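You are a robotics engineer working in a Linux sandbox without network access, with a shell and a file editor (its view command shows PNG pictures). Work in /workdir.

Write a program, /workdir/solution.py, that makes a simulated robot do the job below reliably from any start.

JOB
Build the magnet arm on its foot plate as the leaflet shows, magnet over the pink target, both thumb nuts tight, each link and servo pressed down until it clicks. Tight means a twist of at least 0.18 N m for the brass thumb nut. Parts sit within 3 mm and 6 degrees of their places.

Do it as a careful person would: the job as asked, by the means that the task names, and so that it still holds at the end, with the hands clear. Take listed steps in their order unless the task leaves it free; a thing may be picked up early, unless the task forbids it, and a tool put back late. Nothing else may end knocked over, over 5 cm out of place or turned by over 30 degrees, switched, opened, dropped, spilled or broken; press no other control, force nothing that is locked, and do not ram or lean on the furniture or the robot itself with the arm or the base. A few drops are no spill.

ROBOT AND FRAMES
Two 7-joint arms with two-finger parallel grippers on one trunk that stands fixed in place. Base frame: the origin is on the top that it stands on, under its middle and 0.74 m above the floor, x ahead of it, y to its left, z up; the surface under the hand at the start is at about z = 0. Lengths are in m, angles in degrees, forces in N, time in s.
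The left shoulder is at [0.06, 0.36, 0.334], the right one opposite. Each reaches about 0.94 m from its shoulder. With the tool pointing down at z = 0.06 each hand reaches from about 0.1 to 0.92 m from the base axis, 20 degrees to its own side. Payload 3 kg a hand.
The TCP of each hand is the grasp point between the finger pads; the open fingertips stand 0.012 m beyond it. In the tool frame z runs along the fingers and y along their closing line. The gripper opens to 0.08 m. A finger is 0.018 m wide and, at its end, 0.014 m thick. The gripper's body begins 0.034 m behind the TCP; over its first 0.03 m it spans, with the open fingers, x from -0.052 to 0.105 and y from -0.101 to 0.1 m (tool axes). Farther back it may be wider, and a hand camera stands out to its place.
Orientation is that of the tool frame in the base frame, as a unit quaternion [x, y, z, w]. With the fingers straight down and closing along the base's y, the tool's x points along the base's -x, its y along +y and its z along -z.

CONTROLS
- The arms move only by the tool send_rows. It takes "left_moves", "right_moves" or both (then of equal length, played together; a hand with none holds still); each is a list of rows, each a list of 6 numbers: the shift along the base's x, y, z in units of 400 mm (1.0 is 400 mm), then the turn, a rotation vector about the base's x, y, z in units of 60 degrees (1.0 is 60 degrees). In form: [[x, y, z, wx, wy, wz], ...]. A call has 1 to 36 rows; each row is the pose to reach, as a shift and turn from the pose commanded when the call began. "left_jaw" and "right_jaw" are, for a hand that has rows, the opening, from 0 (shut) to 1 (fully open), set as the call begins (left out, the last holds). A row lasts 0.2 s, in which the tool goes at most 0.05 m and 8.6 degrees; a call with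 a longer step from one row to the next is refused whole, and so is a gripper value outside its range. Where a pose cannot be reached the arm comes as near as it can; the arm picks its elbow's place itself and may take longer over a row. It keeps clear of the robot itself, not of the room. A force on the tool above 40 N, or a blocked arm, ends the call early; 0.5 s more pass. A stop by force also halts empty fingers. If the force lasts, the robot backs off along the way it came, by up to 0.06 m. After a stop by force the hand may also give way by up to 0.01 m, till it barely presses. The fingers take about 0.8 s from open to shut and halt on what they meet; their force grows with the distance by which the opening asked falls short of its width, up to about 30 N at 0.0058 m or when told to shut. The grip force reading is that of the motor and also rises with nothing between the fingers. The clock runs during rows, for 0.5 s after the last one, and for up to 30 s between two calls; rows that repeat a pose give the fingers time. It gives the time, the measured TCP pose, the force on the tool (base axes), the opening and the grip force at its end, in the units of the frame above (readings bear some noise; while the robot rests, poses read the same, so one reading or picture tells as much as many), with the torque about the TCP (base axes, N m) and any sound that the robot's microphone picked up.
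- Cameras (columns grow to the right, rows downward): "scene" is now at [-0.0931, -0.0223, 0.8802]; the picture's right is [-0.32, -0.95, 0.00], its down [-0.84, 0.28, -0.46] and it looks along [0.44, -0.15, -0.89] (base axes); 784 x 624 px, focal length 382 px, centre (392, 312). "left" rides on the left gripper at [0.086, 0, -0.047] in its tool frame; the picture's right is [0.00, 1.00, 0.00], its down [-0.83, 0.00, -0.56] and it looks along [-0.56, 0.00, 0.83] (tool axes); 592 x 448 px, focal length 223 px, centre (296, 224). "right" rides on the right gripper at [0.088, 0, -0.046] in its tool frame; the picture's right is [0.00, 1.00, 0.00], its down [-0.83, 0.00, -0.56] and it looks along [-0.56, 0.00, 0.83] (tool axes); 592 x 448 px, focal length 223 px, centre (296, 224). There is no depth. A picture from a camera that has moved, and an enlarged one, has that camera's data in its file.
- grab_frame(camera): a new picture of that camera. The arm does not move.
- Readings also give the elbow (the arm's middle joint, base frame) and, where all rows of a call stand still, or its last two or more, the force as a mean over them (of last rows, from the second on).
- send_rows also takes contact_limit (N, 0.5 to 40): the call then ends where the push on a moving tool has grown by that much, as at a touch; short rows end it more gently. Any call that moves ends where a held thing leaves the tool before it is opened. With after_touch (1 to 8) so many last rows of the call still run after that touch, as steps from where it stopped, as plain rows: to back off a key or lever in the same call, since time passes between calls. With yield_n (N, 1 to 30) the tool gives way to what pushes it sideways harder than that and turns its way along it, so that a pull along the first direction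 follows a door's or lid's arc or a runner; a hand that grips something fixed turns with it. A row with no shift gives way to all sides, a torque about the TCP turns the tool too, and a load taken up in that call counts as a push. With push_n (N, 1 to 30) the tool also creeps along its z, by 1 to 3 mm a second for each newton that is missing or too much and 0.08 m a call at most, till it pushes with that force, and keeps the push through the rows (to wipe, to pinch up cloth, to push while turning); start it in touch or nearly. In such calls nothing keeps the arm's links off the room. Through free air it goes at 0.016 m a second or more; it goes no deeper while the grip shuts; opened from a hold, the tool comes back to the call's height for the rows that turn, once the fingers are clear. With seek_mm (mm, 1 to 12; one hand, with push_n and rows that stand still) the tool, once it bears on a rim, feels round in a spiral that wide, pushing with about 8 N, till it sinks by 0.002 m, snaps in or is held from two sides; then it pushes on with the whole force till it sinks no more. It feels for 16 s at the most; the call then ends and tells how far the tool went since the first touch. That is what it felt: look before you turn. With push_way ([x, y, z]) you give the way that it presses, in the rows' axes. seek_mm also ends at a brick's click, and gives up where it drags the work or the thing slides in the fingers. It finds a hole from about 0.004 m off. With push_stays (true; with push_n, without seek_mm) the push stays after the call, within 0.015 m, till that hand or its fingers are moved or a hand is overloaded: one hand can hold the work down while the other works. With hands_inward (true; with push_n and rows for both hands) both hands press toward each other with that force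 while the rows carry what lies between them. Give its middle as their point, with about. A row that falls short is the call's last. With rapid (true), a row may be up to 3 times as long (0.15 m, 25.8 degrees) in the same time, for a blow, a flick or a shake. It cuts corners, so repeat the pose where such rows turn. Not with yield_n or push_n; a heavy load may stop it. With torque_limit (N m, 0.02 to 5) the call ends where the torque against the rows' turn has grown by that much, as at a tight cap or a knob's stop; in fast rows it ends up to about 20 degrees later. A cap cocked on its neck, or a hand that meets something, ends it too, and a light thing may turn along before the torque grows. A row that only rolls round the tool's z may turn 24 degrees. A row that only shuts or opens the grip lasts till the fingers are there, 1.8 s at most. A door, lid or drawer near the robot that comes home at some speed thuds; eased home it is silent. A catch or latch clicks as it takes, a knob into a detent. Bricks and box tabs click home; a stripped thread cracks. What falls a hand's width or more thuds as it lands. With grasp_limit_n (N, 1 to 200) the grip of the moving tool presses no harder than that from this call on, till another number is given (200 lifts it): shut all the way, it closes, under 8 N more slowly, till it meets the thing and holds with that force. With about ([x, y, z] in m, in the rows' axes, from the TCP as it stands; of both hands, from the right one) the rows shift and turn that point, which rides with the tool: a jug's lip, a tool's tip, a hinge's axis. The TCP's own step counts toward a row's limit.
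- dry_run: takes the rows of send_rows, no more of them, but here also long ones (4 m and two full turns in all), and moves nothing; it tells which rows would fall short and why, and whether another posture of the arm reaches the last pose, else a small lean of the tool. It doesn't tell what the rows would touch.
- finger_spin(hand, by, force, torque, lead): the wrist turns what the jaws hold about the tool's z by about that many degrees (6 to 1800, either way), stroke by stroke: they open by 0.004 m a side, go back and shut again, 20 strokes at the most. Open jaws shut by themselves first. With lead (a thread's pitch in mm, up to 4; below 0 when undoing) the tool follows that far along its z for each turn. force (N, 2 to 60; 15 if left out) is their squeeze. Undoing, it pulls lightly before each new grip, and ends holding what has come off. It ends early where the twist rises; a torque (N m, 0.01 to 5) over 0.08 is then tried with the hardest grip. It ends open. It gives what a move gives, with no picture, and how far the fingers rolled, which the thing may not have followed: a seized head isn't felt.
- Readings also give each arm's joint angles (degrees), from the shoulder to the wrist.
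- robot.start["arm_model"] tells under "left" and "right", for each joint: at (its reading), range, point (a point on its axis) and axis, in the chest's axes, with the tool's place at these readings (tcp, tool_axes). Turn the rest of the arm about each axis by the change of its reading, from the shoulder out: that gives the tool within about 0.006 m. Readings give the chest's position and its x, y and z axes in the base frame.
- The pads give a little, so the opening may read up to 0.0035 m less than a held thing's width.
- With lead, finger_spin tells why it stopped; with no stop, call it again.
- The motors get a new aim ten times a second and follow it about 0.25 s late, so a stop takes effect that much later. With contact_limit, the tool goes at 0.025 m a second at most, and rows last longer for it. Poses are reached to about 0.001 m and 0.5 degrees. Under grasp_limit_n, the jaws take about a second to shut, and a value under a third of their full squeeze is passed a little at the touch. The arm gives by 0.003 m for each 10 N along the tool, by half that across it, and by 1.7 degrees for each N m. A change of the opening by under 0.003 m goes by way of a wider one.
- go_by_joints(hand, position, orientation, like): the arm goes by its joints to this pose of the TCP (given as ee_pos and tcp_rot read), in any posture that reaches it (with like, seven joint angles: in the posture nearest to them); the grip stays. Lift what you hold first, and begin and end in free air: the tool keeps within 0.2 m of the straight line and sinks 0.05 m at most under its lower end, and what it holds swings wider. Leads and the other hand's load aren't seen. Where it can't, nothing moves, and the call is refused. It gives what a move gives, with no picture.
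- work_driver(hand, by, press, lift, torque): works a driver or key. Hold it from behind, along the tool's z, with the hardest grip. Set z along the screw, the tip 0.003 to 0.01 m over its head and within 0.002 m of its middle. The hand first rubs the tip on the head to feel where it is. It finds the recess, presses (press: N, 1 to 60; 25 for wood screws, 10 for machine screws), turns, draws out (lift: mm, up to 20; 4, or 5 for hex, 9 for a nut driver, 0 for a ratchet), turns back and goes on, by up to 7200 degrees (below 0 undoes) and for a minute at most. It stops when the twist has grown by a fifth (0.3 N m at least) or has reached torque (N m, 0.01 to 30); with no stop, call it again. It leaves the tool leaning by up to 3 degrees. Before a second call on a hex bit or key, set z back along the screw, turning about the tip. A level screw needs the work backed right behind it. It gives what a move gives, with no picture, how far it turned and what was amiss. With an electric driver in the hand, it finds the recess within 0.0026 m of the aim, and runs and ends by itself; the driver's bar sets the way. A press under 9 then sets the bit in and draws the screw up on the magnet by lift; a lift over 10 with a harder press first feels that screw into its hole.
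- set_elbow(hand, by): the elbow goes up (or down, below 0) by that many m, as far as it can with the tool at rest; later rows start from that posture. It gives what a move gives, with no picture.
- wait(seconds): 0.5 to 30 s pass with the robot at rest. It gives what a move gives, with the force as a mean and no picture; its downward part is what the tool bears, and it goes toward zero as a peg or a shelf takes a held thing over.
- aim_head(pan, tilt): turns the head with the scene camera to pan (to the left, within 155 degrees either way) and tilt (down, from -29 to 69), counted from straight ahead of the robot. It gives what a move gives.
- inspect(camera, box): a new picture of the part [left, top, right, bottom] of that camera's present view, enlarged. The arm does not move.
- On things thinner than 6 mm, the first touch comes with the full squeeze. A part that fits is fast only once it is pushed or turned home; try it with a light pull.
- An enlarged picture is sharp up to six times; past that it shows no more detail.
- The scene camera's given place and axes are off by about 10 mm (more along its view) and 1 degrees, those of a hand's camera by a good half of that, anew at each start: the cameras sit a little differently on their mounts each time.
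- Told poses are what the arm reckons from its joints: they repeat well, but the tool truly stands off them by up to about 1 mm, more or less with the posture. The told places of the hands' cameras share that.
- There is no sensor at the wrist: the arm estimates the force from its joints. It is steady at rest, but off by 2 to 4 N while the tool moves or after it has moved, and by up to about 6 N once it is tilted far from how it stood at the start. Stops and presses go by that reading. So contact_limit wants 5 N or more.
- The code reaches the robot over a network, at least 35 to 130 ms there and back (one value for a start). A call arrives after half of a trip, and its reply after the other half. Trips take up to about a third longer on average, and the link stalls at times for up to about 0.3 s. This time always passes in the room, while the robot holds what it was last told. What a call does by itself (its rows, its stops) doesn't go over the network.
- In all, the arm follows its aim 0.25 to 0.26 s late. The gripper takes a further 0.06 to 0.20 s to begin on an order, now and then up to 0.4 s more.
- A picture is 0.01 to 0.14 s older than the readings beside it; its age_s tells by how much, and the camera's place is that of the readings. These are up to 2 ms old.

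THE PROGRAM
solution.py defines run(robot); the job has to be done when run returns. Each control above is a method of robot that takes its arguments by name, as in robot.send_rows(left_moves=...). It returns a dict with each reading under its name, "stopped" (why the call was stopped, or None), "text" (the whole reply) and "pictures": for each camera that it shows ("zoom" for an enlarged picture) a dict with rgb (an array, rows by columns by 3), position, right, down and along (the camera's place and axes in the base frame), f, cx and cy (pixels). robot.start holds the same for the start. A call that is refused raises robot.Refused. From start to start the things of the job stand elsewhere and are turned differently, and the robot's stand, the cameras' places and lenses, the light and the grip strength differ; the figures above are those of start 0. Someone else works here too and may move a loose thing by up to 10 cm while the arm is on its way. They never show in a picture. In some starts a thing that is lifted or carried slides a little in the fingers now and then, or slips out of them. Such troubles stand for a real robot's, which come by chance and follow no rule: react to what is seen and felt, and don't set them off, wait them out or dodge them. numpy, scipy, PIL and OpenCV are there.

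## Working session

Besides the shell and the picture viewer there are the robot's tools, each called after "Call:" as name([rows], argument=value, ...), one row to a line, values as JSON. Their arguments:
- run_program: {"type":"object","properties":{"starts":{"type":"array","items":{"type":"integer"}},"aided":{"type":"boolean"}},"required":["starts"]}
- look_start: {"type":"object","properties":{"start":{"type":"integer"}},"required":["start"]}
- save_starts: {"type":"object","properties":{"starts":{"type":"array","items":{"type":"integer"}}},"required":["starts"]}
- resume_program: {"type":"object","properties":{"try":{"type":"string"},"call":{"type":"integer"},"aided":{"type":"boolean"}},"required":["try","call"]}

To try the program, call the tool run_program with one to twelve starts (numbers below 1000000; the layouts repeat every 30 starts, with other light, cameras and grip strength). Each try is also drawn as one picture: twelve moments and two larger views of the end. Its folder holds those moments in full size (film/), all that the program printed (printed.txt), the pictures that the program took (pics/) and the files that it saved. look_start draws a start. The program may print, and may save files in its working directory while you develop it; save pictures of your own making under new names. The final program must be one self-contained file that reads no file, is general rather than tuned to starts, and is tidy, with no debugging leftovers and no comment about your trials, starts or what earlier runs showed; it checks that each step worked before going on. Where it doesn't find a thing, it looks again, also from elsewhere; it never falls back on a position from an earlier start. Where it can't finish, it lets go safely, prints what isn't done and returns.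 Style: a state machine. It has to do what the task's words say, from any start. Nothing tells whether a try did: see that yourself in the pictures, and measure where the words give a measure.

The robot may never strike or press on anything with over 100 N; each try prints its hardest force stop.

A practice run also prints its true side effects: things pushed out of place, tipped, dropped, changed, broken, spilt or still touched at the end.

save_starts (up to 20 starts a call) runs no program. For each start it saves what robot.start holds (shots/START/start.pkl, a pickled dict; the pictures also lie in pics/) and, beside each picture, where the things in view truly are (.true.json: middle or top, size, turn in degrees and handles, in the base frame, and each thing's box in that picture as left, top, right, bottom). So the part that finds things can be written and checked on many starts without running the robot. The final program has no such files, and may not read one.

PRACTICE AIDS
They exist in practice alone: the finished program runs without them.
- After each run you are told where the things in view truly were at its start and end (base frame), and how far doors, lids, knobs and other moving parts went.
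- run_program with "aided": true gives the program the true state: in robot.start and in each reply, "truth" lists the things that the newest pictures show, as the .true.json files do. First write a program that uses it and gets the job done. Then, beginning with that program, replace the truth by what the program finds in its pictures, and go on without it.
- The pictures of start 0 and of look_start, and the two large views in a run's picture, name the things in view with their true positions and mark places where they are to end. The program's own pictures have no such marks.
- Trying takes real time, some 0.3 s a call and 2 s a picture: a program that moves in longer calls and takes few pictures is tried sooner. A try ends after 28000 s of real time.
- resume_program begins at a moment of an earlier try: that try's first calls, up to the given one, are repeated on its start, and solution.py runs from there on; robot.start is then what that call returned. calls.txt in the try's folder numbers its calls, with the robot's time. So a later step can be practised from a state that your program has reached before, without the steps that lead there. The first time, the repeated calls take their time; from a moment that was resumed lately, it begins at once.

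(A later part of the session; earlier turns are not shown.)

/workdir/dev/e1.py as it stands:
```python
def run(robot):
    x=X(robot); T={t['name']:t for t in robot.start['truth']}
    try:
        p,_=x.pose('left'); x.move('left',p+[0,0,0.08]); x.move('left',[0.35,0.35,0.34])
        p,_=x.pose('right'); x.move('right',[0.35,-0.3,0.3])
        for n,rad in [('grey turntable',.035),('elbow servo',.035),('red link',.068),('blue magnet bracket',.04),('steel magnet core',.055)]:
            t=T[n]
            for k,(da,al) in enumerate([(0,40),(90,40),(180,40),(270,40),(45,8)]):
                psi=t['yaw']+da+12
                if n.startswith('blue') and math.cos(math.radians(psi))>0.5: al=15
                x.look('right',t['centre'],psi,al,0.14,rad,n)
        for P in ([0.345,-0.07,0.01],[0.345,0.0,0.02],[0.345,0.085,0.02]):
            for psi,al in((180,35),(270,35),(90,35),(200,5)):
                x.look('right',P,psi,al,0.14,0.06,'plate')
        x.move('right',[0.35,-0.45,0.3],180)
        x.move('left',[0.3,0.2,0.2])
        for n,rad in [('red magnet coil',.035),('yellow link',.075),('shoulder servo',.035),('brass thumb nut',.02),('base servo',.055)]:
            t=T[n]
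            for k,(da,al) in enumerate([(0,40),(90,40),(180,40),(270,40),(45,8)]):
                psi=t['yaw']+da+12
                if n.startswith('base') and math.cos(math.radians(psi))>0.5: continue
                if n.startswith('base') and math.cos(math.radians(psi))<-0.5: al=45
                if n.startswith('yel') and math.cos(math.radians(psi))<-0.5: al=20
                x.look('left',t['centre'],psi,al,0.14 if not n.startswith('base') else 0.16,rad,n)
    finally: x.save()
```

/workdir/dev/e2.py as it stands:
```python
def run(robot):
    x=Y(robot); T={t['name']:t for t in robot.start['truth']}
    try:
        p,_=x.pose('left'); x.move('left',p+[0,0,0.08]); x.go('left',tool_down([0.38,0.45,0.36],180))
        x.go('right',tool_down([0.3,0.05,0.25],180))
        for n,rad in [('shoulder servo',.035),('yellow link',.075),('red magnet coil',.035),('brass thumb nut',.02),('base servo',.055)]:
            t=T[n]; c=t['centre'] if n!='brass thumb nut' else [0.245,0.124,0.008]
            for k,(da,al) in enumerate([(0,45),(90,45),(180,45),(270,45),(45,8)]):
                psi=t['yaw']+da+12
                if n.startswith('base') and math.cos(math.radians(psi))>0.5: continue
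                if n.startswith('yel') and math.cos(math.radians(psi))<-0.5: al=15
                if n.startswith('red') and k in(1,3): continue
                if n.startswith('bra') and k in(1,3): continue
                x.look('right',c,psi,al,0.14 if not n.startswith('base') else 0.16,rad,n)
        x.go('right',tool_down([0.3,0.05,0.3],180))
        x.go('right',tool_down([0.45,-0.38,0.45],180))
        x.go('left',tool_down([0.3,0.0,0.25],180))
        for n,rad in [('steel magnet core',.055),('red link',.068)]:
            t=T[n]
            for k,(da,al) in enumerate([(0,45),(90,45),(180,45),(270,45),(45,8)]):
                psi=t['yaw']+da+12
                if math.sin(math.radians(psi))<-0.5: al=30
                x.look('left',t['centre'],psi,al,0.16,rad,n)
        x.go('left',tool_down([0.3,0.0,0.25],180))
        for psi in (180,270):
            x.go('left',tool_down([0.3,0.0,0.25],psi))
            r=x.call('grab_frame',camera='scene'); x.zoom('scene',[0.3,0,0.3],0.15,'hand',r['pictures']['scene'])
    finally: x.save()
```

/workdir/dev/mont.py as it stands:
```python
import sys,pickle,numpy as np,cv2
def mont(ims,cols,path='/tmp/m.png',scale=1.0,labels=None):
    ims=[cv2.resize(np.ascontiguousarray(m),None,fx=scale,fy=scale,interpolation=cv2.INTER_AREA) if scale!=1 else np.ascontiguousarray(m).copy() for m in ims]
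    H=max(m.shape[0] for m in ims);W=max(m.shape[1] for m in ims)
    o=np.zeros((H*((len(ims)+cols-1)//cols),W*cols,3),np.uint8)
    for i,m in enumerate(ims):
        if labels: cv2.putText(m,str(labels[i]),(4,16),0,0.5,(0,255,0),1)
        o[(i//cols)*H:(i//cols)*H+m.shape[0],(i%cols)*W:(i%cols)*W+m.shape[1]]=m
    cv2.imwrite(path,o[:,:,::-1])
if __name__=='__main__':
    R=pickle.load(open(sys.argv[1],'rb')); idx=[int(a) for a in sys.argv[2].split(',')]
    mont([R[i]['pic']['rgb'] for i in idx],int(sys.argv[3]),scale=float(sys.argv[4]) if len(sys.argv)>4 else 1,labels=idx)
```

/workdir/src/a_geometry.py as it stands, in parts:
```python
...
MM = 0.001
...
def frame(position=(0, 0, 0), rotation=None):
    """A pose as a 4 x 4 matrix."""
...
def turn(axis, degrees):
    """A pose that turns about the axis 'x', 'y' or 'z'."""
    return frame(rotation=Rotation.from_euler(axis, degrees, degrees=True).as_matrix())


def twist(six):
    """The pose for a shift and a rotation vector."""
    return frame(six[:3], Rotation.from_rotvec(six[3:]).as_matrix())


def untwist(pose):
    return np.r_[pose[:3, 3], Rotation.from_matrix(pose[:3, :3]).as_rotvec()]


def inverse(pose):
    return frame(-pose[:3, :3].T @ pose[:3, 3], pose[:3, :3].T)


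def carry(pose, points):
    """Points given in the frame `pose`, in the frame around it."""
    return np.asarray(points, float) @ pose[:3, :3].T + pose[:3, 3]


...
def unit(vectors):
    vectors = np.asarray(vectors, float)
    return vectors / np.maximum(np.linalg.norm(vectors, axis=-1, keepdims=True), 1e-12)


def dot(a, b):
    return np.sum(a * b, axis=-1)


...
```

```bash
cd /workdir; python3 -c "
import pickle
print([(i,r['tag'][:7]) for i,r in enumerate(pickle.load(open('runs/004_start3/rec.pkl','rb')))])"; python3 dev/mont.py runs/004_start3/rec.pkl 0,1,4,5,6,7,9,12,14,15,16,17 3
```

```text
[(0, 'shoulde'), (1, 'shoulde'), (2, 'shoulde'), (3, 'shoulde'), (4, 'shoulde'), (5, 'yellow '), (6, 'yellow '), (7, 'yellow '), (8, 'yellow '), (9, 'red mag'), (10, 'red mag'), (11, 'brass t'), (12, 'brass t'), (13, 'brass t'), (14, 'base se'), (15, 'base se'), (16, 'base se'), (17, 'steel m'), (18, 'steel m'), (19, 'steel m'), (20, 'steel m'), (21, 'red lin'), (22, 'red lin'), (23, 'red lin'), (24, 'red lin'), (25, 'hand'), (26, 'hand')]
```

View /tmp/m.png

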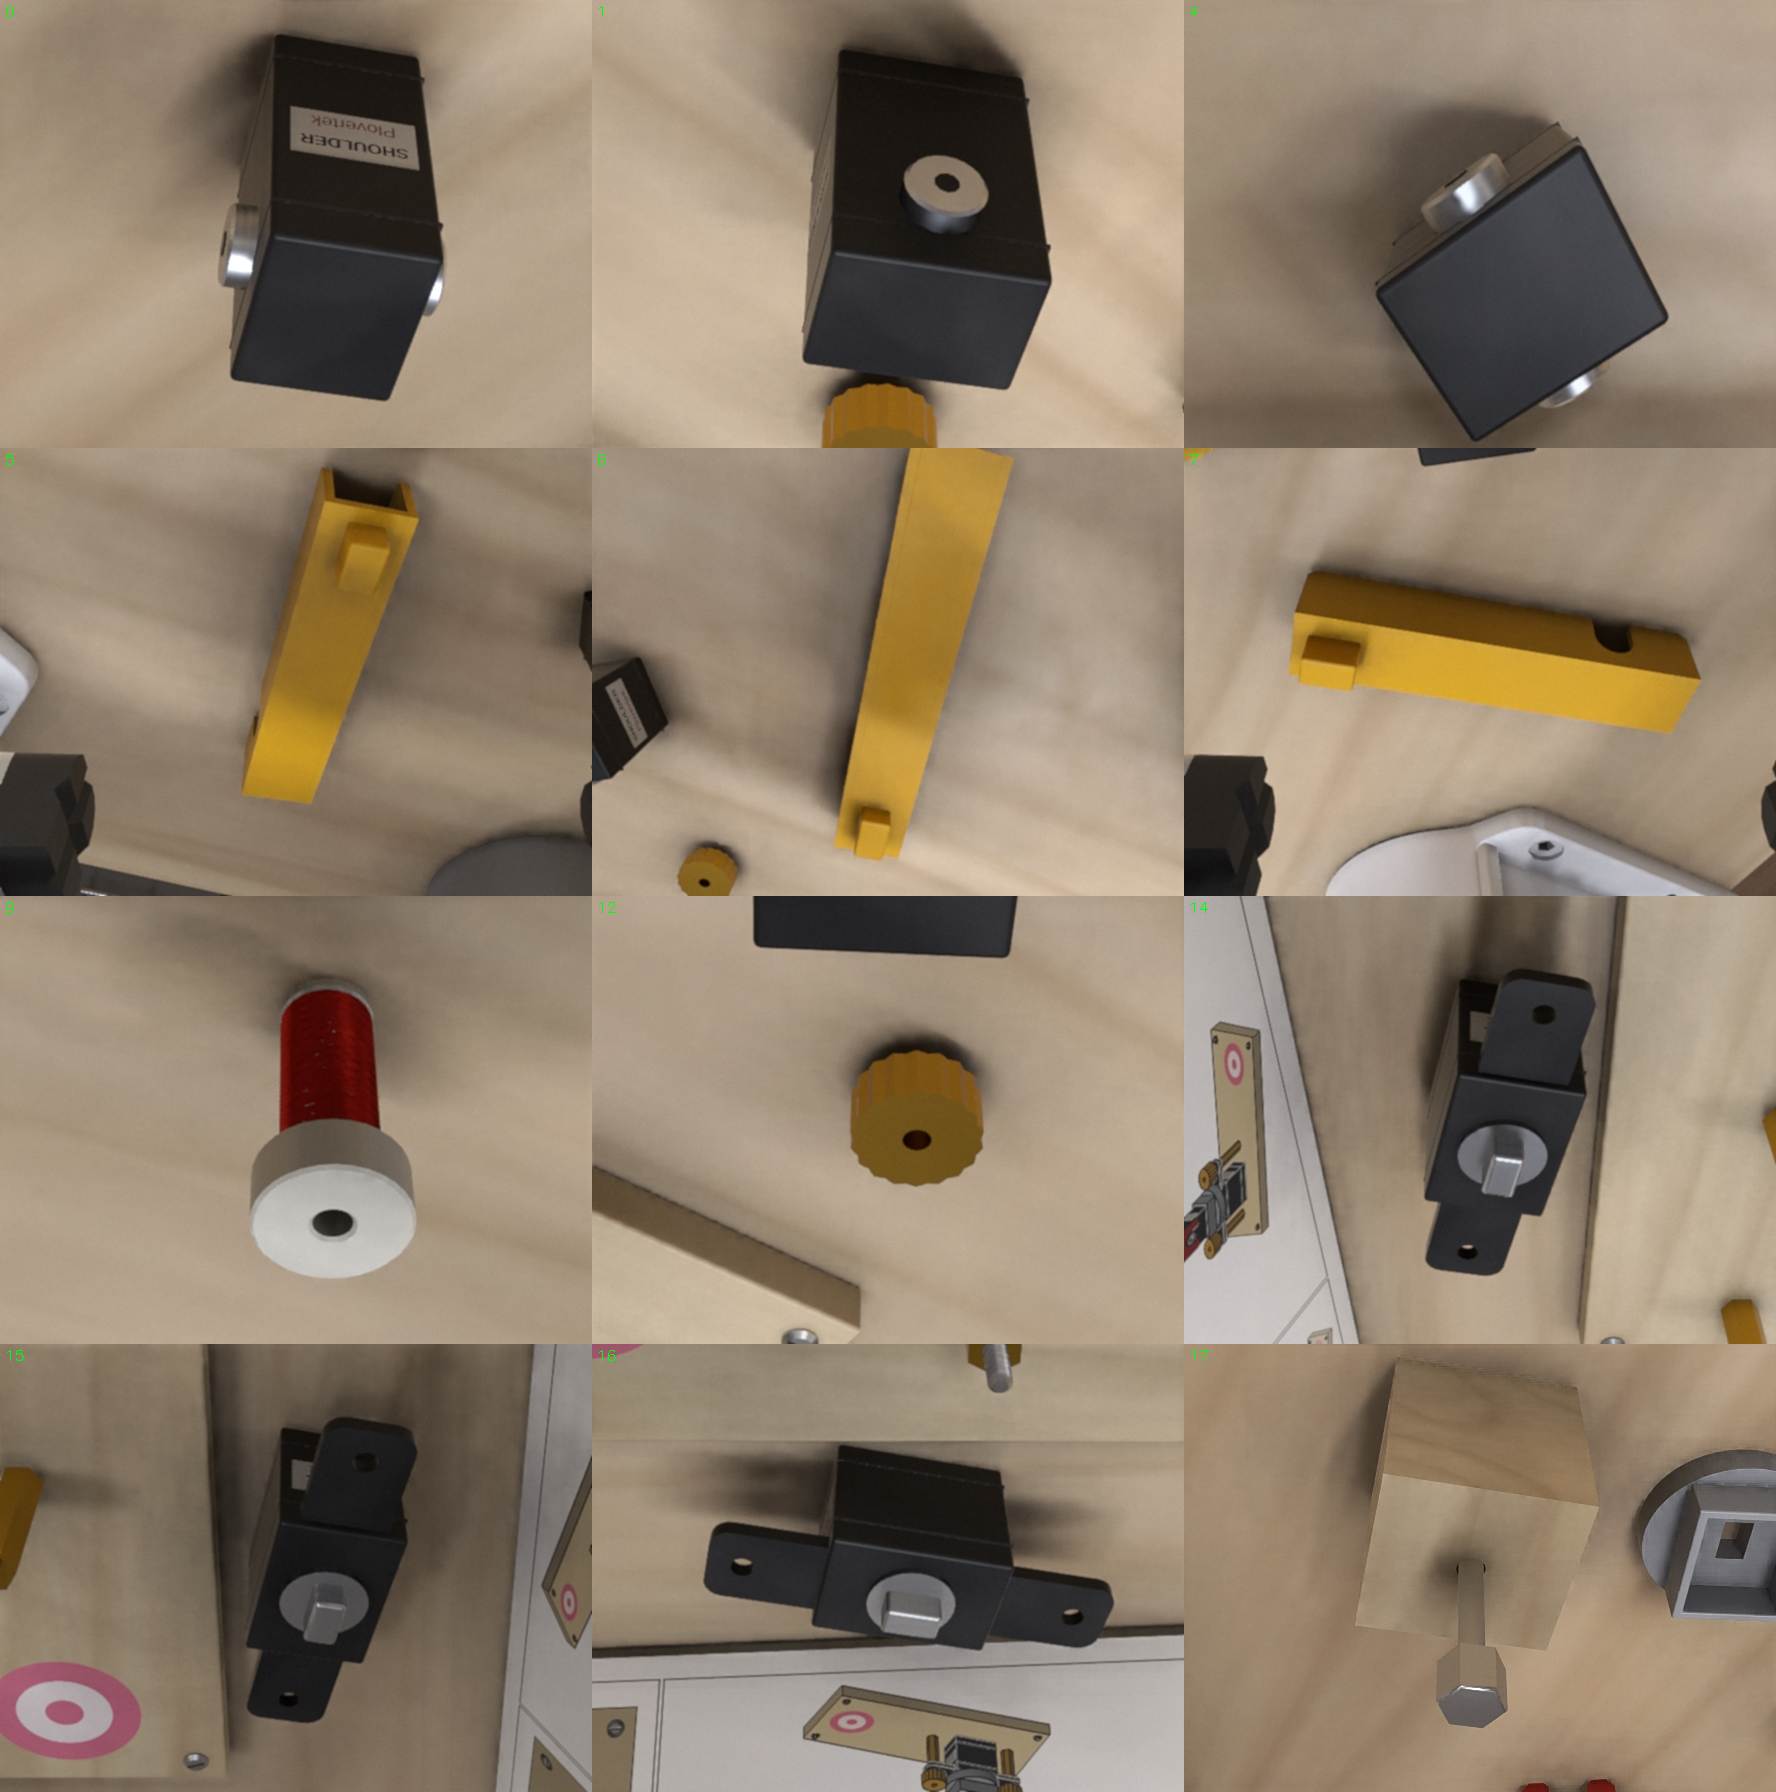

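```bash
cd /workdir; python3 -c "
import sys; sys.path.insert(0,'dev')
from mont import *
A=pickle.load(open('runs/004_start3/rec.pkl','rb'));B=pickle.load(open('runs/003_start3/rec.pkl','rb'))
f=lambda r: cv2.resize(r['pic']['rgb'],(592,448),interpolation=cv2.INTER_AREA)
mont([f(r) for r in [A[21],A[22],A[23],A[24],A[25],A[26],B[24],B[27],B[28]]],3,labels=[21,22,23,24,25,26,'b24','b27','b28'])"
```

```text
(no output)
```

View /tmp/m.png

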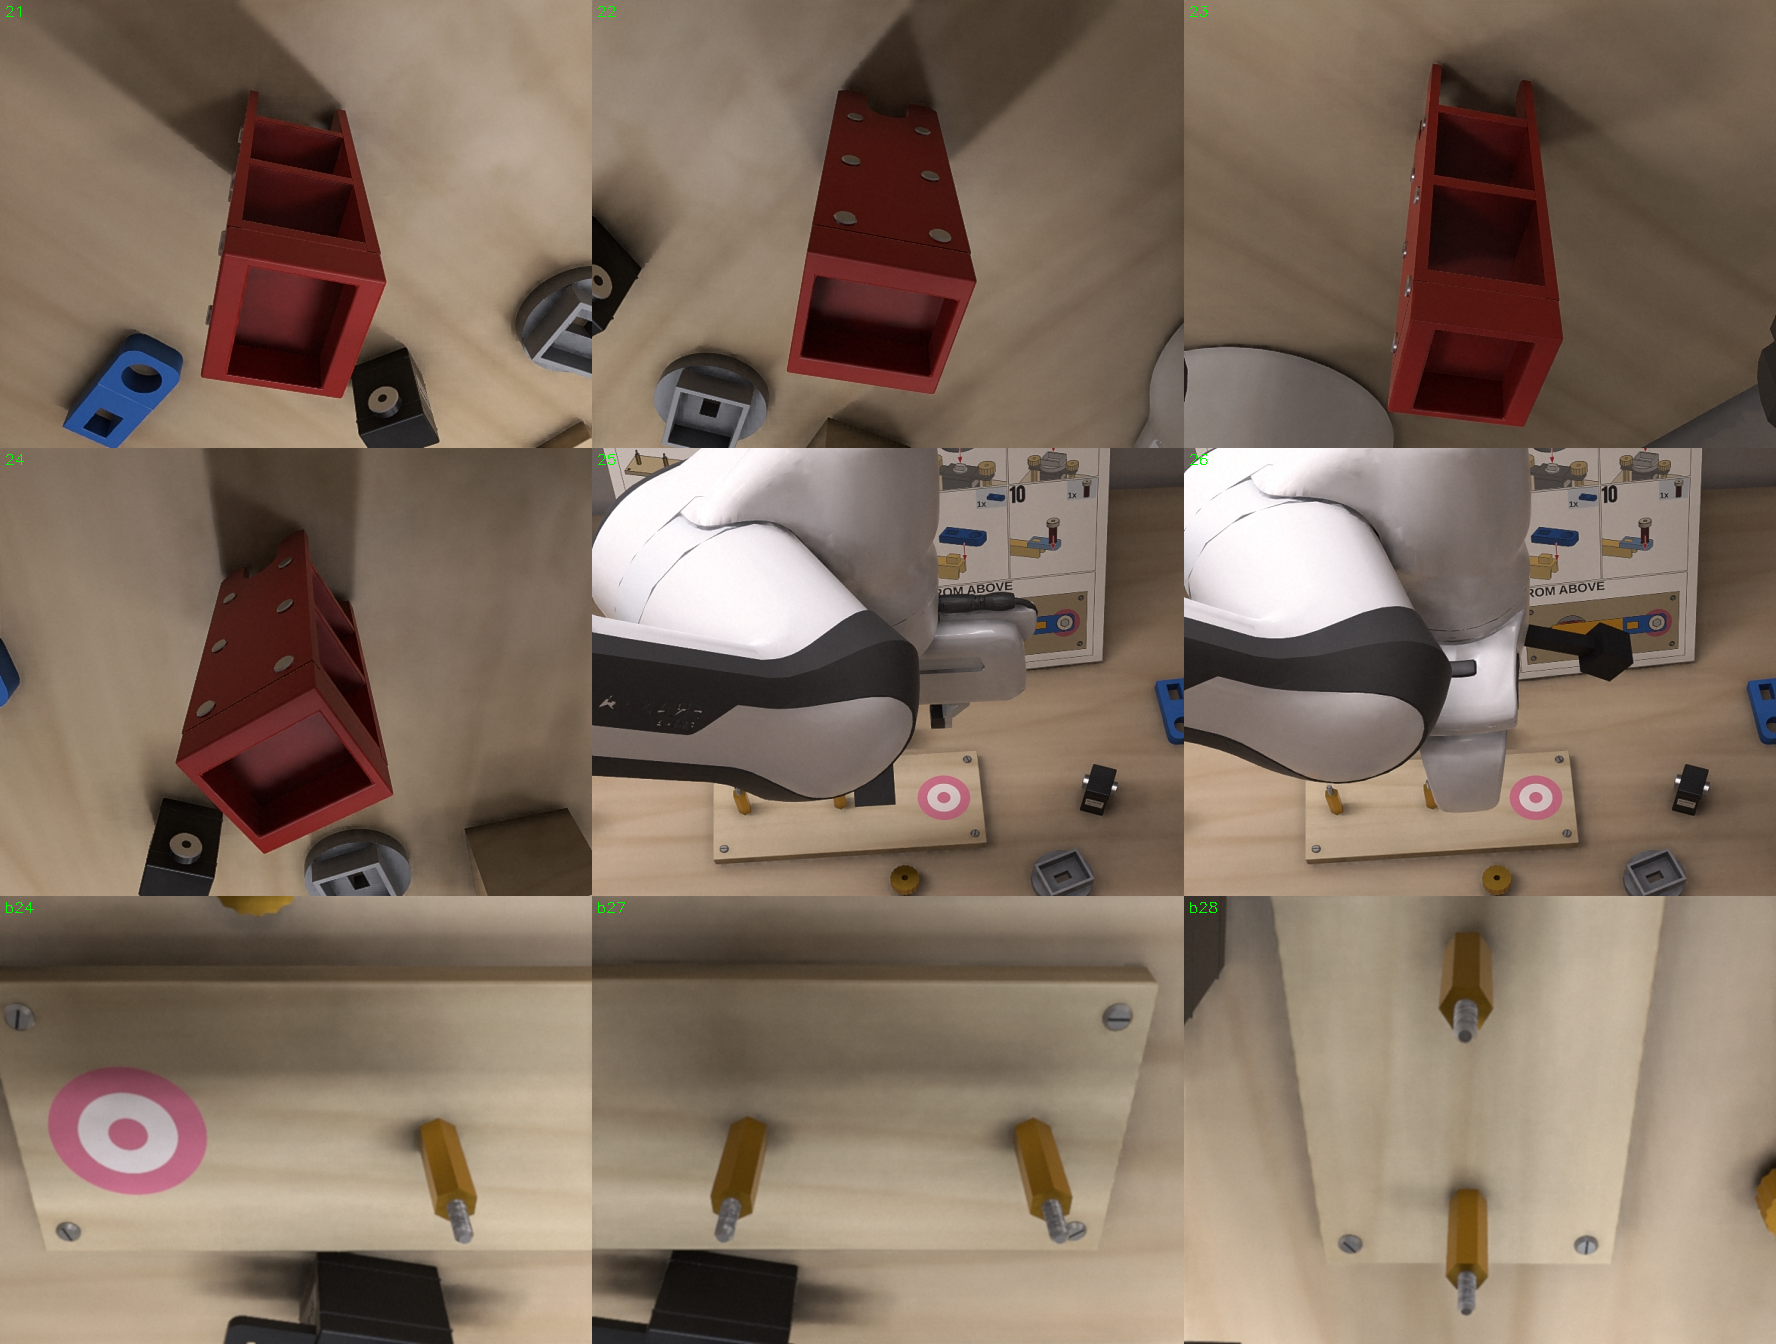

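```bash
cd /workdir; cat > src/c_shapes.py <<'EOF'
# ---------------------------------------------------------------- shapes

def ring(radius, x=0.0, y=0.0, sides=28, phase=0.0):
    angles = np.radians(phase) + np.arange(sides) * 2 * np.pi / sides
    return np.c_[x + radius * np.cos(angles), y + radius * np.sin(angles)]


def arc(radius, x, y, first, last, steps=5):
    angles = np.radians(np.linspace(first, last, steps + 1))
    return np.c_[x + radius * np.cos(angles), y + radius * np.sin(angles)]


def span(x0, x1, y0, y1, corners=(0, 0, 0, 0)):
    """A rectangle; `corners` are radii, counter-clockwise from (x1, y1)."""
    pieces = []
    for k, (x, y, sx, sy) in enumerate(((x1, y1, 1, 1), (x0, y1, -1, 1), (x0, y0, -1, -1), (x1, y0, 1, -1))):
        r = corners[k]
        pieces.append(arc(r, x - sx * r, y - sy * r, 90 * k, 90 * k + 90) if r else [[x, y]])
    return np.concatenate(pieces).astype(float)


def oblong(length, width, x=0.0, radius=0):
    return span(x - length / 2, x + length / 2, -width / 2, width / 2, (radius,) * 4)


class Prism:
    """An outline with holes (mm), drawn out along one axis. `soft` is its edges' radius."""

    ORDER = {"z": [0, 1, 2], "y": [0, 2, 1], "x": [1, 2, 0]}

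    def __init__(self, paint, outline, low, high, axis="z", holes=(), soft=0.0):
        self.paint, self.soft = paint, soft * MM
        self.low, self.high = sorted((low * MM, high * MM))
        self.axes = np.eye(3)[self.ORDER[axis]]
        self.loops = [np.asarray(outline) * MM] + [np.asarray(hole)[::-1] * MM for hole in holes]
        self.a = np.concatenate(self.loops)
        self.b = np.concatenate([np.roll(loop, -1, 0) for loop in self.loops])
        self.before = np.concatenate([np.roll(loop, 1, 0) for loop in self.loops])

    def lift(self, flat, height):
        return np.c_[flat, np.full(len(flat), height)] @ self.axes

    def corners(self):
        return np.r_[self.lift(self.loops[0], self.low), self.lift(self.loops[0], self.high)]

    def covers(self, flat):
        x, y = flat[:, :1], flat[:, 1:2]
        (ax, ay), (bx, by) = self.a.T, self.b.T
        straddles = (ay > y) != (by > y)
        left = x < ax + (y - ay) * (bx - ax) / np.where(by == ay, 1.0, by - ay)
        return (straddles & left).sum(1) % 2 == 1

    def contains(self, points):
        local = points @ self.axes.T
        return (local[:, 2] > self.low) & (local[:, 2] < self.high) & self.covers(local)

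    def hides(self, points, eye):
        """Which points are hidden from the eye by this prism."""
        start = points @ self.axes.T
        ray = self.axes @ eye - start
        with np.errstate(divide="ignore", invalid="ignore"):
            near = (np.r_[self.a.min(0), self.low] - start) / ray
            far = (np.r_[self.a.max(0), self.high] - start) / ray
            enter, leave = np.minimum(near, far).max(1), np.maximum(near, far).min(1)
            hidden = (enter <= leave) & (leave > 0) & (enter < 1)
            start, ray, side = start[hidden], ray[hidden], self.b - self.a
            dx, dy = self.a[:, 0] - start[:, :1], self.a[:, 1] - start[:, 1:2]
            cross = ray[:, :1] * side[:, 1] - ray[:, 1:2] * side[:, 0]
            t = (dx * side[:, 1] - dy * side[:, 0]) / cross
            s = (dx * ray[:, 1:2] - dy * ray[:, :1]) / cross
            z = start[:, 2:] + t * ray[:, 2:]
            hit = ((t > 0) & (s >= 0) & (s <= 1) & (z > self.low) & (z < self.high)).any(1)
            for level in (self.low, self.high):
                t = (level - start[:, 2]) / ray[:, 2]
                hit |= (t > 0) & self.covers(start + t[:, None] * ray)
        hidden[hidden] = hit
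        return hidden

    def edges(self):
        """Rows of: the two ends, the two faces' normals, edge radius, and whether the faces meet smoothly."""
        def outward(a, b):
            return self.lift(unit(b - a)[:, ::-1] * (1, -1), 0.0)

        side, previous = outward(self.a, self.b), outward(self.before, self.a)
        axis, none = np.tile(self.axes[2], (len(side), 1)), np.zeros(len(side))
        smooth = dot(side, previous) > 0.88
        convex = dot(previous, self.lift(self.b - self.a, 0.0)) < 0
        rims = [np.c_[self.lift(self.a, level), self.lift(self.b, level), side, sign * axis, none + self.soft, none]
                for level, sign in ((self.low, -1), (self.high, 1))]
        uprights = np.c_[self.lift(self.a, self.low), self.lift(self.a, self.high), side, previous,
                         self.soft * (convex & ~smooth), smooth]
        return np.concatenate(rims + [uprights])

    def faces(self):
        """The side faces (n x 4 x 3) and the two ends, each a list of loops."""
        sides = np.stack([self.lift(self.a, self.low), self.lift(self.b, self.low),
                          self.lift(self.b, self.high), self.lift(self.a, self.high)], 1)
        return sides, [[self.lift(loop, level) for loop in self.loops] for level in (self.low, self.high)]


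class Shape:
    """A union of prisms, with points along the edges that a camera can see."""

    STEP = 0.7 * MM

    def __init__(self, *prisms):
        self.prisms = prisms
        self.corners = np.concatenate([prism.corners() for prism in prisms])
        self.low, self.high = self.corners.min(0), self.corners.max(0)
        self.middle = (self.low + self.high) / 2
        self.radius = np.linalg.norm(self.corners - self.middle, axis=1).max()
        table = np.concatenate([prism.edges() for prism in prisms])
        counts = np.maximum(1, np.round(np.linalg.norm(table[:, 3:6] - table[:, :3], axis=1) / self.STEP)).astype(int)
        self.edge = np.repeat(np.arange(len(table)), counts)
        self.share = np.concatenate([(np.arange(n) + 0.5) / n for n in counts])
        self.table = table
        self.keep(self.creases())

    def keep(self, chosen):
        self.edge, self.share = self.edge[chosen], self.share[chosen]
        rows = self.table[self.edge]
        self.points = rows[:, :3] + self.share[:, None] * (rows[:, 3:6] - rows[:, :3])
        self.tangents = unit(rows[:, 3:6] - rows[:, :3])
        self.first, self.second = rows[:, 6:9], rows[:, 9:12]
        self.soft, self.smooth = rows[:, 12], rows[:, 13] > 0

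    def paints_at(self, points):
        paints = np.full(len(points), "", object)
        for prism in self.prisms:
            paints[prism.contains(points)] = prism.paint
        return paints

    def creases(self):
        """Which edge points are neither buried nor on a flat seam between prisms of one paint."""
        self.keep(slice(None))
        across = np.where(self.smooth[:, None], np.cross(self.first, self.tangents), self.second)
        around = np.stack([self.paints_at(self.points + 0.04 * MM * (i * self.first + j * across))
                           for i in (1, -1) for j in (1, -1)], 1)
        solid = (around != "").sum(1)
        kinds = np.array([len(set(row) - {""}) for row in around])
        self.inset = solid > 1
        wanted = (solid < 4) & (self.smooth | (solid != 2) | (kinds > 1))
        self.table[self.edge[wanted & self.inset & ~self.smooth], 12] = 0.0
        return wanted

    def hides(self, points, eye):
        hidden = np.zeros(len(points), bool)
        for prism in self.prisms:
            hidden[~hidden] = prism.hides(points[~hidden], eye)
        return hidden

    def seen_from(self, eye, every=1):
        """The edge points visible from an eye (own frame): their numbers and places."""
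        chosen = np.arange(0, len(self.points), every)
        sight = unit(eye - self.points[chosen])
        one, two = dot(sight, self.first[chosen]), dot(sight, self.second[chosen])
        outline = one * two < 0
        wanted = outline | (~self.smooth[chosen] & (np.minimum(one, two) > 0))
        chosen, sight, outline = chosen[wanted], sight[wanted], outline[wanted]
        bisector = self.first[chosen] + self.second[chosen]
        clear = ~self.hides(self.points[chosen] + 0.25 * MM * sight + 0.01 * MM * bisector, eye)
        sideways = unit(np.cross(sight, self.tangents[chosen]))
        sideways *= np.sign(dot(sideways, bisector))[:, None]
        bulge = np.where(outline[:, None], sideways, unit(bisector))
        points = self.points[chosen] + self.soft[chosen, None] * (bulge - bisector)
        return chosen[clear], points[clear]


EOF
cat > src/e_fitting.py <<'EOF'
# ---------------------------------------------------------------- pictures and pose fitting

class View:
    """A picture with its camera's pose (x right, y down, z along the view)."""

    def __init__(self, picture, correction=np.eye(4)):
        axes = np.array([picture[name] for name in ("right", "down", "along")]).T
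        self.told = frame(picture["position"], Rotation.from_matrix(axes).as_matrix())
        self.pose = self.told @ correction
        self.rgb = picture["rgb"]
        self.f, self.centre = picture["f"], np.array([picture["cx"], picture["cy"]]) - 0.5
        self.size = np.array(self.rgb.shape[1::-1])
        self._tones = None

    @property
    def eye(self):
        return self.pose[:3, 3]

    @property
    def tones(self):
        """The smoothed picture on a scale that gives dark and bright edges like weight."""
        if self._tones is None:
            smooth = cv2.GaussianBlur(self.rgb.astype(np.float32), (0, 0), 1.0)
            self._tones = np.log(smooth + 0.25 * np.median(smooth) + 5)
        return self._tones

    def pixels(self, points):
        local = (np.asarray(points) - self.eye) @ self.pose[:3, :3]
        return self.centre + self.f * local[..., :2] / np.maximum(local[..., 2:], 1e-3)

    def shows(self, pixels, margin=0):
        return ((pixels >= margin) & (pixels < self.size - 1 - margin)).all(-1)

    def scale(self, point):
        """Pixels for each metre at a point."""
        return self.f / max((point - self.eye) @ self.pose[:3, 2], 1e-3)

    def on_level(self, pixels, height):
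        """Where the pixels' rays meet a level plane."""
        flat = (np.asarray(pixels, float) - self.centre) / self.f
        rays = np.concatenate([flat, np.ones_like(flat[..., :1])], -1) @ self.pose[:3, :3].T
        return self.eye + rays * (height - self.eye[2]) / np.minimum(rays[..., 2:], -1e-3)


def sample(image, pixels):
    pixels = pixels.astype(np.float32)
    return cv2.remap(image, pixels[..., 0], pixels[..., 1], cv2.INTER_LINEAR, borderMode=cv2.BORDER_REPLICATE)


@dataclass
class Fit:
    pose: np.ndarray
    score: float = 0.0
    weight: np.ndarray = field(default_factory=lambda: np.zeros((6, 6)))
    count: int = 0


class EdgeMatch:
    """A shape's visible edge points in a view, with the picture's edges found across each."""

    def __init__(self, view, shape, pose, reach, blockers=(), most=900):
        every = max(1, int(len(shape.points) / (3 * most)), int(2.5 / (view.scale(pose[:3, 3]) * shape.STEP)))
        chosen, points = shape.seen_from(carry(inverse(pose), view.eye), every)
        world = carry(pose, points)
        wanted = view.shows(view.pixels(world), 3)
        for other, place in blockers:
            back = inverse(place)
            nearer = world[wanted] + 0.3 * MM * unit(view.eye - world[wanted])
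            wanted[wanted] = ~other.hides(carry(back, nearer), carry(back, view.eye))
        self.view, self.chosen, self.points = view, chosen[wanted], points[wanted]
        self.origin = view.pixels(world[wanted])
        step = view.pixels(carry(pose, self.points + 0.1 * MM * shape.tangents[self.chosen])) - self.origin
        self.across = unit(step)[:, ::-1] * (1, -1)
        if len(self.points):
            self.find_edges(int(reach) + 2, unit(step))

    def find_edges(self, reach, along):
        offsets = np.arange(-reach - 1, reach + 2)
        lines = self.origin[:, None] + offsets[:, None] * self.across[:, None]
        taps = [sample(self.view.tones, lines + shift * along[:, None]) for shift in (-2, 0, 2)]
        profile = sum(taps) / 3
        slope = np.linalg.norm(profile[:, 2:] - profile[:, :-2], axis=2) / 2
        drift = np.linalg.norm(taps[2] - taps[0], axis=2)[:, 2:-2] / 4
        left, mid, right = slope[:, :-2], slope[:, 1:-1], slope[:, 2:]
        peak = (mid > left) & (mid >= right)
        self.offsets = offsets[2:-2] + 0.5 * (left - right) / np.minimum(left - 2 * mid + right, -1e-9) * peak
        self.strength = peak * mid ** 2 / (mid ** 2 + 0.02 ** 2 + (3 * drift) ** 2)

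    def shifts(self, pose):
        return dot(self.view.pixels(carry(pose, self.points)) - self.origin, self.across)

    def pull(self, pose, width):
        """For each point: how far the picture's edge lies from it (pixels), and how much that counts."""
        apart = self.offsets - self.shifts(pose)[:, None]
        votes = self.strength * np.exp(-0.5 * (apart / width) ** 2)
        total = votes.sum(1)
        return (votes * apart).sum(1) / (total + 1e-9), total / (total + 0.35)

    def slopes(self, pose):
        """Change of each point's shift with a small motion of the shape in its own frame."""
        to_camera = inverse(self.view.pose) @ pose
        local = carry(to_camera, self.points)
        gradient = np.c_[self.across, -dot(self.across, local[:, :2]) / local[:, 2]] * self.view.f / local[:, 2:]
        gradient = gradient @ to_camera[:3, :3]
        return np.c_[gradient, np.cross(self.points, gradient)]

    def score(self, pose, width):
        apart = self.offsets - self.shifts(pose)[:, None]
        return float((self.strength * np.exp(-0.5 * (apart / width) ** 2)).max(1).mean())


def stiffness(pose, shift, tilt, axes=np.eye(3)):
    """A prior on a pose: spreads of its shift (mm) and turn (degrees) along `axes`, in its own frame."""
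    own = pose[:3, :3].T @ axes
    prior = np.zeros((6, 6))
    prior[:3, :3] = own @ np.diag((np.array(shift) * MM) ** -2.0) @ own.T
    prior[3:, 3:] = own @ np.diag(np.radians(tilt) ** -2.0) @ own.T
    return prior


def fit_pose(view, shape, guess, reach, prior, blockers=(), most=900):
    """Moves a shape until its edges lie on the picture's, searching `reach` metres around the guess."""
    pose, scale = guess, view.scale(carry(guess, shape.middle))
    width = max(reach * scale / 1.5, 1.5)
    widths = list(np.geomspace(width, 1.2, 2 + int(math.log(width / 1.2) / math.log(1.8))))
    for width in widths:
        match = EdgeMatch(view, shape, pose, 3 * width, blockers, most if width < 3 else most // 2)
        if len(match.points) < 15:
            return Fit(guess)
        for _ in range(6):
            error, trust = match.pull(pose, width)
            slopes = match.slopes(pose)
            weight = trust * min(1.0, 60 / len(trust)) / (0.5 * width) ** 2
            normal = slopes.T @ (weight[:, None] * slopes)
            step = np.linalg.solve(normal + prior, slopes.T @ (weight * error) - prior @ untwist(inverse(guess) @ pose))
            pose = pose @ twist(step)
    return Fit(pose, match.score(pose, max(1.0, 0.2 * MM * scale)), normal, len(trust))


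EOF
cat > dev/models.py <<'EOF'
from core import *
def notched(x0,x1,top,x,r,zc,c0,c1):
    s=span(x0,x1,0,top,(0,0,c0,c1)); n=2+(6 if c0 else 1)
    return np.r_[s[:n],[[x-r,0]],arc(r,x,zc,180,0,10),[[x+r,0]],s[n:]]
def servo(d):
    return Shape(Prism('black',oblong(d['L'],d['W']),0,d['H'],soft=d['soft']),
      Prism('steel',ring(d['sr'],0,d['sz']),-d['sy'],d['sy'],'y',soft=.4),
      Prism('dark',ring(d['hr'],0,d['sz']),-d['sy']-.1,d['sy']+.1,'y'),
      Prism('white',span(-d['lw'],d['lw'],d['l0'],d['l1']),-d['L']/2-.15,d['L']/2+.15,'x'))
B={}
B['shoulder servo']=(servo,dict(L=35,W=27,H=52,soft=1.,sr=7.5,sz=41,sy=18.5,hr=2.2,lw=11.3,l0=18,l1=31))
B['elbow servo']=(servo,dict(L=29,W=21,H=42,soft=1.,sr=6.8,sz=32,sy=15.5,hr=2,lw=8.5,l0=15,l1=26))
B['base servo']=(lambda d:Shape(Prism('black',oblong(d['L'],d['W']),0,d['H'],soft=d['soft']),
   Prism('black',oblong(d['FL'],d['FW'],0,d['fr']),d['f0'],d['f1'],holes=[ring(d['hr'],d['hx']),ring(d['hr'],-d['hx'])]),
   Prism('steel',ring(d['dr']),d['H'],d['dz']),Prism('steel',oblong(d['kl'],d['kw']),d['dz'],d['kz'],soft=d['ks'])),
   dict(L=43,W=31,H=38,soft=1.,FL=104,FW=22,fr=5,f0=31,f1=34,hr=2.8,hx=43,dr=11,dz=39,kl=13,kw=7.5,kz=47,ks=.8))
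B['grey turntable']=(lambda d:Shape(Prism('grey',ring(d['r'],sides=40),0,d['t'],holes=[oblong(d['kl'],d['kw'])]),
   Prism('grey',oblong(d['ol'],d['ow']),d['t'],d['H'],holes=[oblong(d['il'],d['iw'])],soft=d['soft'])),dict(r=27.5,t=9,kl=14.5,kw=8.7,ol=42.5,ow=34.5,il=36.5,iw=28.5,H=21,soft=.5))
B['brass thumb nut']=(lambda d:Shape(Prism('brass',ring(d['r']),0,d['H'],holes=[ring(d['hr'])])),dict(r=12.6,H=16,hr=2.6))
B['red magnet coil']=(lambda d:Shape(Prism('white',ring(d['r']),d['z1'],d['H'],holes=[ring(d['hr'])],soft=.4),Prism('red',ring(d['r1']),d['z0'],d['z1']),Prism('white',ring(d['r0']),0,d['z0'],soft=.4)),dict(r=13.5,z1=43,H=53,hr=3.5,r1=9,z0=2,r0=9.3))
B['steel magnet core']=(lambda d:Shape(Prism('steel',ring(d['r'],sides=6,phase=30),d['z1'],d['H'],soft=.4),Prism('steel',ring(d['r0']),4,d['z1']),Prism('wood',oblong(50,50),0,50)),dict(r=7.5,z1=78,H=90,r0=3))
B['blue magnet bracket']=(lambda d:Shape(Prism('blue',span(-d['L']/2,d['L']/2,-d['W']/2,d['W']/2,(d['r'],0,0,d['r'])),0,d['H'],holes=[oblong(d['kl'],d['kw'],d['kx']),ring(d['hr'],d['hx'])],soft=d['soft'])),dict(L=69,W=30,r=9,H=12,kl=19,kw=12,kx=-18,hr=9.7,hx=19.5,soft=.4))
B['yellow link']=(lambda d:Shape(*[Prism('yellow',notched(-d['L']/2,d['L']/2,d['H'],d['nx'],d['nr'],d['nz'],d['c'],0),s*(d['W']/2-d['t']),s*d['W']/2,'y') for s in(1,-1)],
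   Prism('yellow',oblong(d['L'],d['W']),d['H']-d['t2'],d['H']),Prism('yellow',oblong(d['kl'],d['kw'],d['kx']),d['H'],d['kz'],soft=.7)),dict(L=142,W=29,H=26,t=3,t2=3,nx=-46,nr=7.3,nz=10,c=5,kl=18,kw=11,kx=57,kz=36))
B['red link']=(lambda d:Shape(*[Prism('red',notched(-d['L']/2,d['L']/2,d['z3'],0,d['nr'],d['nz'],d['c'],d['c']),s*(d['W']/2-d['t']),s*d['W']/2,'y') for s in(1,-1)],
   Prism('red',oblong(d['L'],d['W']),d['z3'],d['H'],holes=[oblong(d['il'],d['iw'])],soft=d['soft']),
   *[Prism('red',oblong(d['L'],d['W']),d[k],d[k+'t']) for k in('a','b')],Prism('red',oblong(d['L'],d['W']),d['e'],d['z3']),
   *[Prism('steel',ring(d['rr'],s*d['rx'],d[k],14),-d['ry'],d['ry'],'y') for s in(1,-1) for k in('r0','r1','r2')][:0]),
   dict(L=36,W=34,t=3,z3=97,H=109,nr=8,nz=10,c=5,il=30.5,iw=22.5,soft=.5,a=24,at=27,b=58,bt=61,e=94,rr=2.8,rx=12,r0=25,r1=58,r2=90,ry=17.5))
B['plate']=(lambda d:Shape(Prism('wood',span(d['x0'],d['x1'],-d['W']/2,d['W']/2),0,d['H']),
   *[Prism('pink',ring(d['t0'],d['tx'],sides=48),d['H'],d['H']+.1,holes=[ring(d['t1'],d['tx'],sides=48)]),Prism('pink',ring(d['t2'],d['tx']),d['H'],d['H']+.1)],
   *[Prism('brass',ring(d['sr'],s*d['sx'],sides=6),d['H'],d['sz']) for s in(1,-1)],*[Prism('steel',ring(d['br'],s*d['sx'],sides=16),d['sz'],d['bz'],soft=1) for s in(1,-1)],
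   *[Prism('steel',ring(d['cr'],x,s*d['cy'],16),d['H'],d['cz'],soft=.5) for s in(1,-1) for x in(d['c0'],d['c1'])]),
   dict(x0=-70,x1=175,W=100,H=10,t0=24,t1=15,t2=6,tx=138,sr=6,sx=43,sz=41,br=2.4,bz=55,cr=4,cy=41,c0=-61,c1=166,cz=11.5))
EOF
cat > dev/mk.sh <<'EOF'
cd /workdir; cat src/[a-e]_*.py > dev/core.py
EOF
sh dev/mk.sh
cat > dev/vis.py <<'EOF'
from core import *
from mont import mont
import pickle
np.set_printoptions(precision=3,suppress=True,linewidth=200)
def overlay(view,items,im=None,gain=1.0,col=(0,255,0)):
    im=np.clip(255*(view.rgb/255.)**(1/gain),0,255).astype(np.uint8).copy() if im is None else im
    for shape,pose in items:
        _,p=shape.seen_from(carry(inverse(pose),view.eye))
        for u in view.pixels(carry(pose,p)):
            x,y=int(round(u[0])),int(round(u[1]))
            if 0<=x<im.shape[1]-1 and 0<=y<im.shape[0]-1: im[y,x]=col; im[y,x+1]=col
    return im
EOF
cat > dev/t4.py <<'EOF'
import sys; sys.path.insert(0,'dev')
from vis import *
from models import B
import time
R=pickle.load(open('runs/003_start3/rec.pkl','rb')); R=[R[i] for i in (1,3,4,5,6,7,13,14,15,16,21,22,23,24,25,26,27,28,29)]+pickle.load(open('runs/004_start3/rec.pkl','rb'))[:25]
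T={'base servo':([0.433,0.021],-102),'red magnet coil':([0.355,0.286],-167),'steel magnet core':([0.181,-0.16],102),'brass thumb nut':([0.245,0.124],-5),'grey turntable':([0.265,-0.156],-70),'shoulder servo':([0.178,0.069],122),'red link':([0.29,-0.311],-151),'elbow servo':([0.347,-0.196],-21),'yellow link':([0.123,0.174],11),'blue magnet bracket':([0.438,-0.288],-177),'plate':([0.357,0.103],-91)}
pickle.dump((R,T),open('dev/meas.pkl','wb'))
S={n:f(d) for n,(f,d) in B.items()}
ims=[]
for i,r in enumerate(R):
    n=r['tag']; v=View(r['pic']); P=frame(T[n][0]+[0])@turn('z',T[n][1]); t=time.time()
    F=fit_pose(v,S[n],P,0.008,stiffness(P,(8,8,3),(1,1,2)))
    print(i,n,r['cam'],round(F.score,2),F.count,(F.pose[:3,3]-P[:3,3])*1000,round(time.time()-t,2))
    ims.append(overlay(v,[(S[n],F.pose)],gain=1.3))
mont([ims[i] for i in (0,4,6,13,16,20,26,28,35,36,40,41)],4,scale=.8)
EOF
python3 dev/t4.py
```

```text
0 grey turntable right 0.67 1052 [ -4.444 -10.035 -13.482] 0.16
1 grey turntable right 0.55 1057 [-10.219  -3.886 -13.137] 0.16
2 elbow servo right 0.47 567 [ -8.101  -4.877 -10.145] 0.13
3 elbow servo right 0.43 575 [  9.326   3.905 -11.744] 0.1
4 elbow servo right 0.62 585 [-4.239  6.152 -8.803] 0.09
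5 elbow servo right 0.49 533 [ -5.85   -9.629 -10.296] 0.09
6 blue magnet bracket right 0.56 656 [ -7.598   7.033 -13.749] 0.11
7 blue magnet bracket right 0.52 619 [ -6.109  -8.776 -11.34 ] 0.11
8 blue magnet bracket right 0.59 673 [  8.896  -8.701 -13.804] 0.1
9 blue magnet bracket right 0.53 701 [ -0.238  10.796 -12.874] 0.11
10 plate right 0.56 1446 [  5.905 -16.891 -10.101] 0.1
11 plate right 0.33 1313 [ -8.08   -3.443 -12.126] 0.09
12 plate right 0.63 981 [  5.266 -12.975  -6.673] 0.08
13 plate right 0.59 1781 [  5.153 -16.17  -10.112] 0.11
14 plate right 0.43 1255 [ -8.138  -2.991 -12.824] 0.09
15 plate right 0.61 1308 [  4.666 -13.585 -13.095] 0.09
16 plate right 0.47 1533 [  4.648 -16.874  -8.773] 0.1
17 plate right 0.4 1113 [ -8.645 -11.026 -13.402] 0.1
18 plate right 0.4 1157 [  4.2   -12.722 -12.045] 0.09
19 shoulder servo right 0.46 688 [  7.86   -0.122 -10.24 ] 0.11
20 shoulder servo right 0.56 697 [  0.397   8.41  -10.096] 0.11
21 shoulder servo right 0.5 689 [ -7.787  -0.594 -10.044] 0.11
22 shoulder servo right 0.61 695 [  0.449  -7.756 -10.006] 0.11
23 shoulder servo right 0.47 479 [  8.971   5.944 -11.909] 0.09
24 yellow link right 0.71 1565 [ -6.771 -10.527 -16.565] 0.14
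25 yellow link right 0.79 1282 [  6.81    8.647 -15.144] 0.1
26 yellow link right 0.74 1362 [ -8.153   5.235 -15.997] 0.12
27 yellow link right 0.81 1398 [  2.859 -11.988 -15.155] 0.12
28 red magnet coil right 0.65 443 [  9.17   10.38  -15.248] 0.06
29 red magnet coil right 0.61 442 [ -8.938 -11.163 -14.984] 0.06
30 brass thumb nut right 0.46 239 [ -6.399 -11.748 -16.108] 0.06
31 brass thumb nut right 0.48 239 [  2.155   7.923 -11.106] 0.05
32 brass thumb nut right 0.43 239 [  4.594 -10.092  -9.299] 0.08
33 base servo right 0.5 1083 [-4.834  3.356 -7.748] 0.13
34 base servo right 0.48 1083 [ 6.149 -4.094 -7.556] 0.12
35 base servo right 0.37 1086 [ 3.162  5.494 -5.166] 0.12
36 steel magnet core left 0.64 861 [-2.322  1.079  0.704] 0.1
37 steel magnet core left 0.71 687 [ 3.637 -5.163  0.128] 0.1
38 steel magnet core left 0.69 861 [3.607 0.943 0.329] 0.09
39 steel magnet core left 0.8 451 [-3.59  -2.319  0.249] 0.1
40 red link left 0.63 1482 [-2.722 -6.224  1.386] 0.08
41 red link left 0.75 867 [ 3.985 -3.859  0.342] 0.06
42 red link left 0.6 1523 [3.583 3.372 1.892] 0.09
43 red link left 0.69 1480 [ 1.763 -5.368  0.271] 0.09
```

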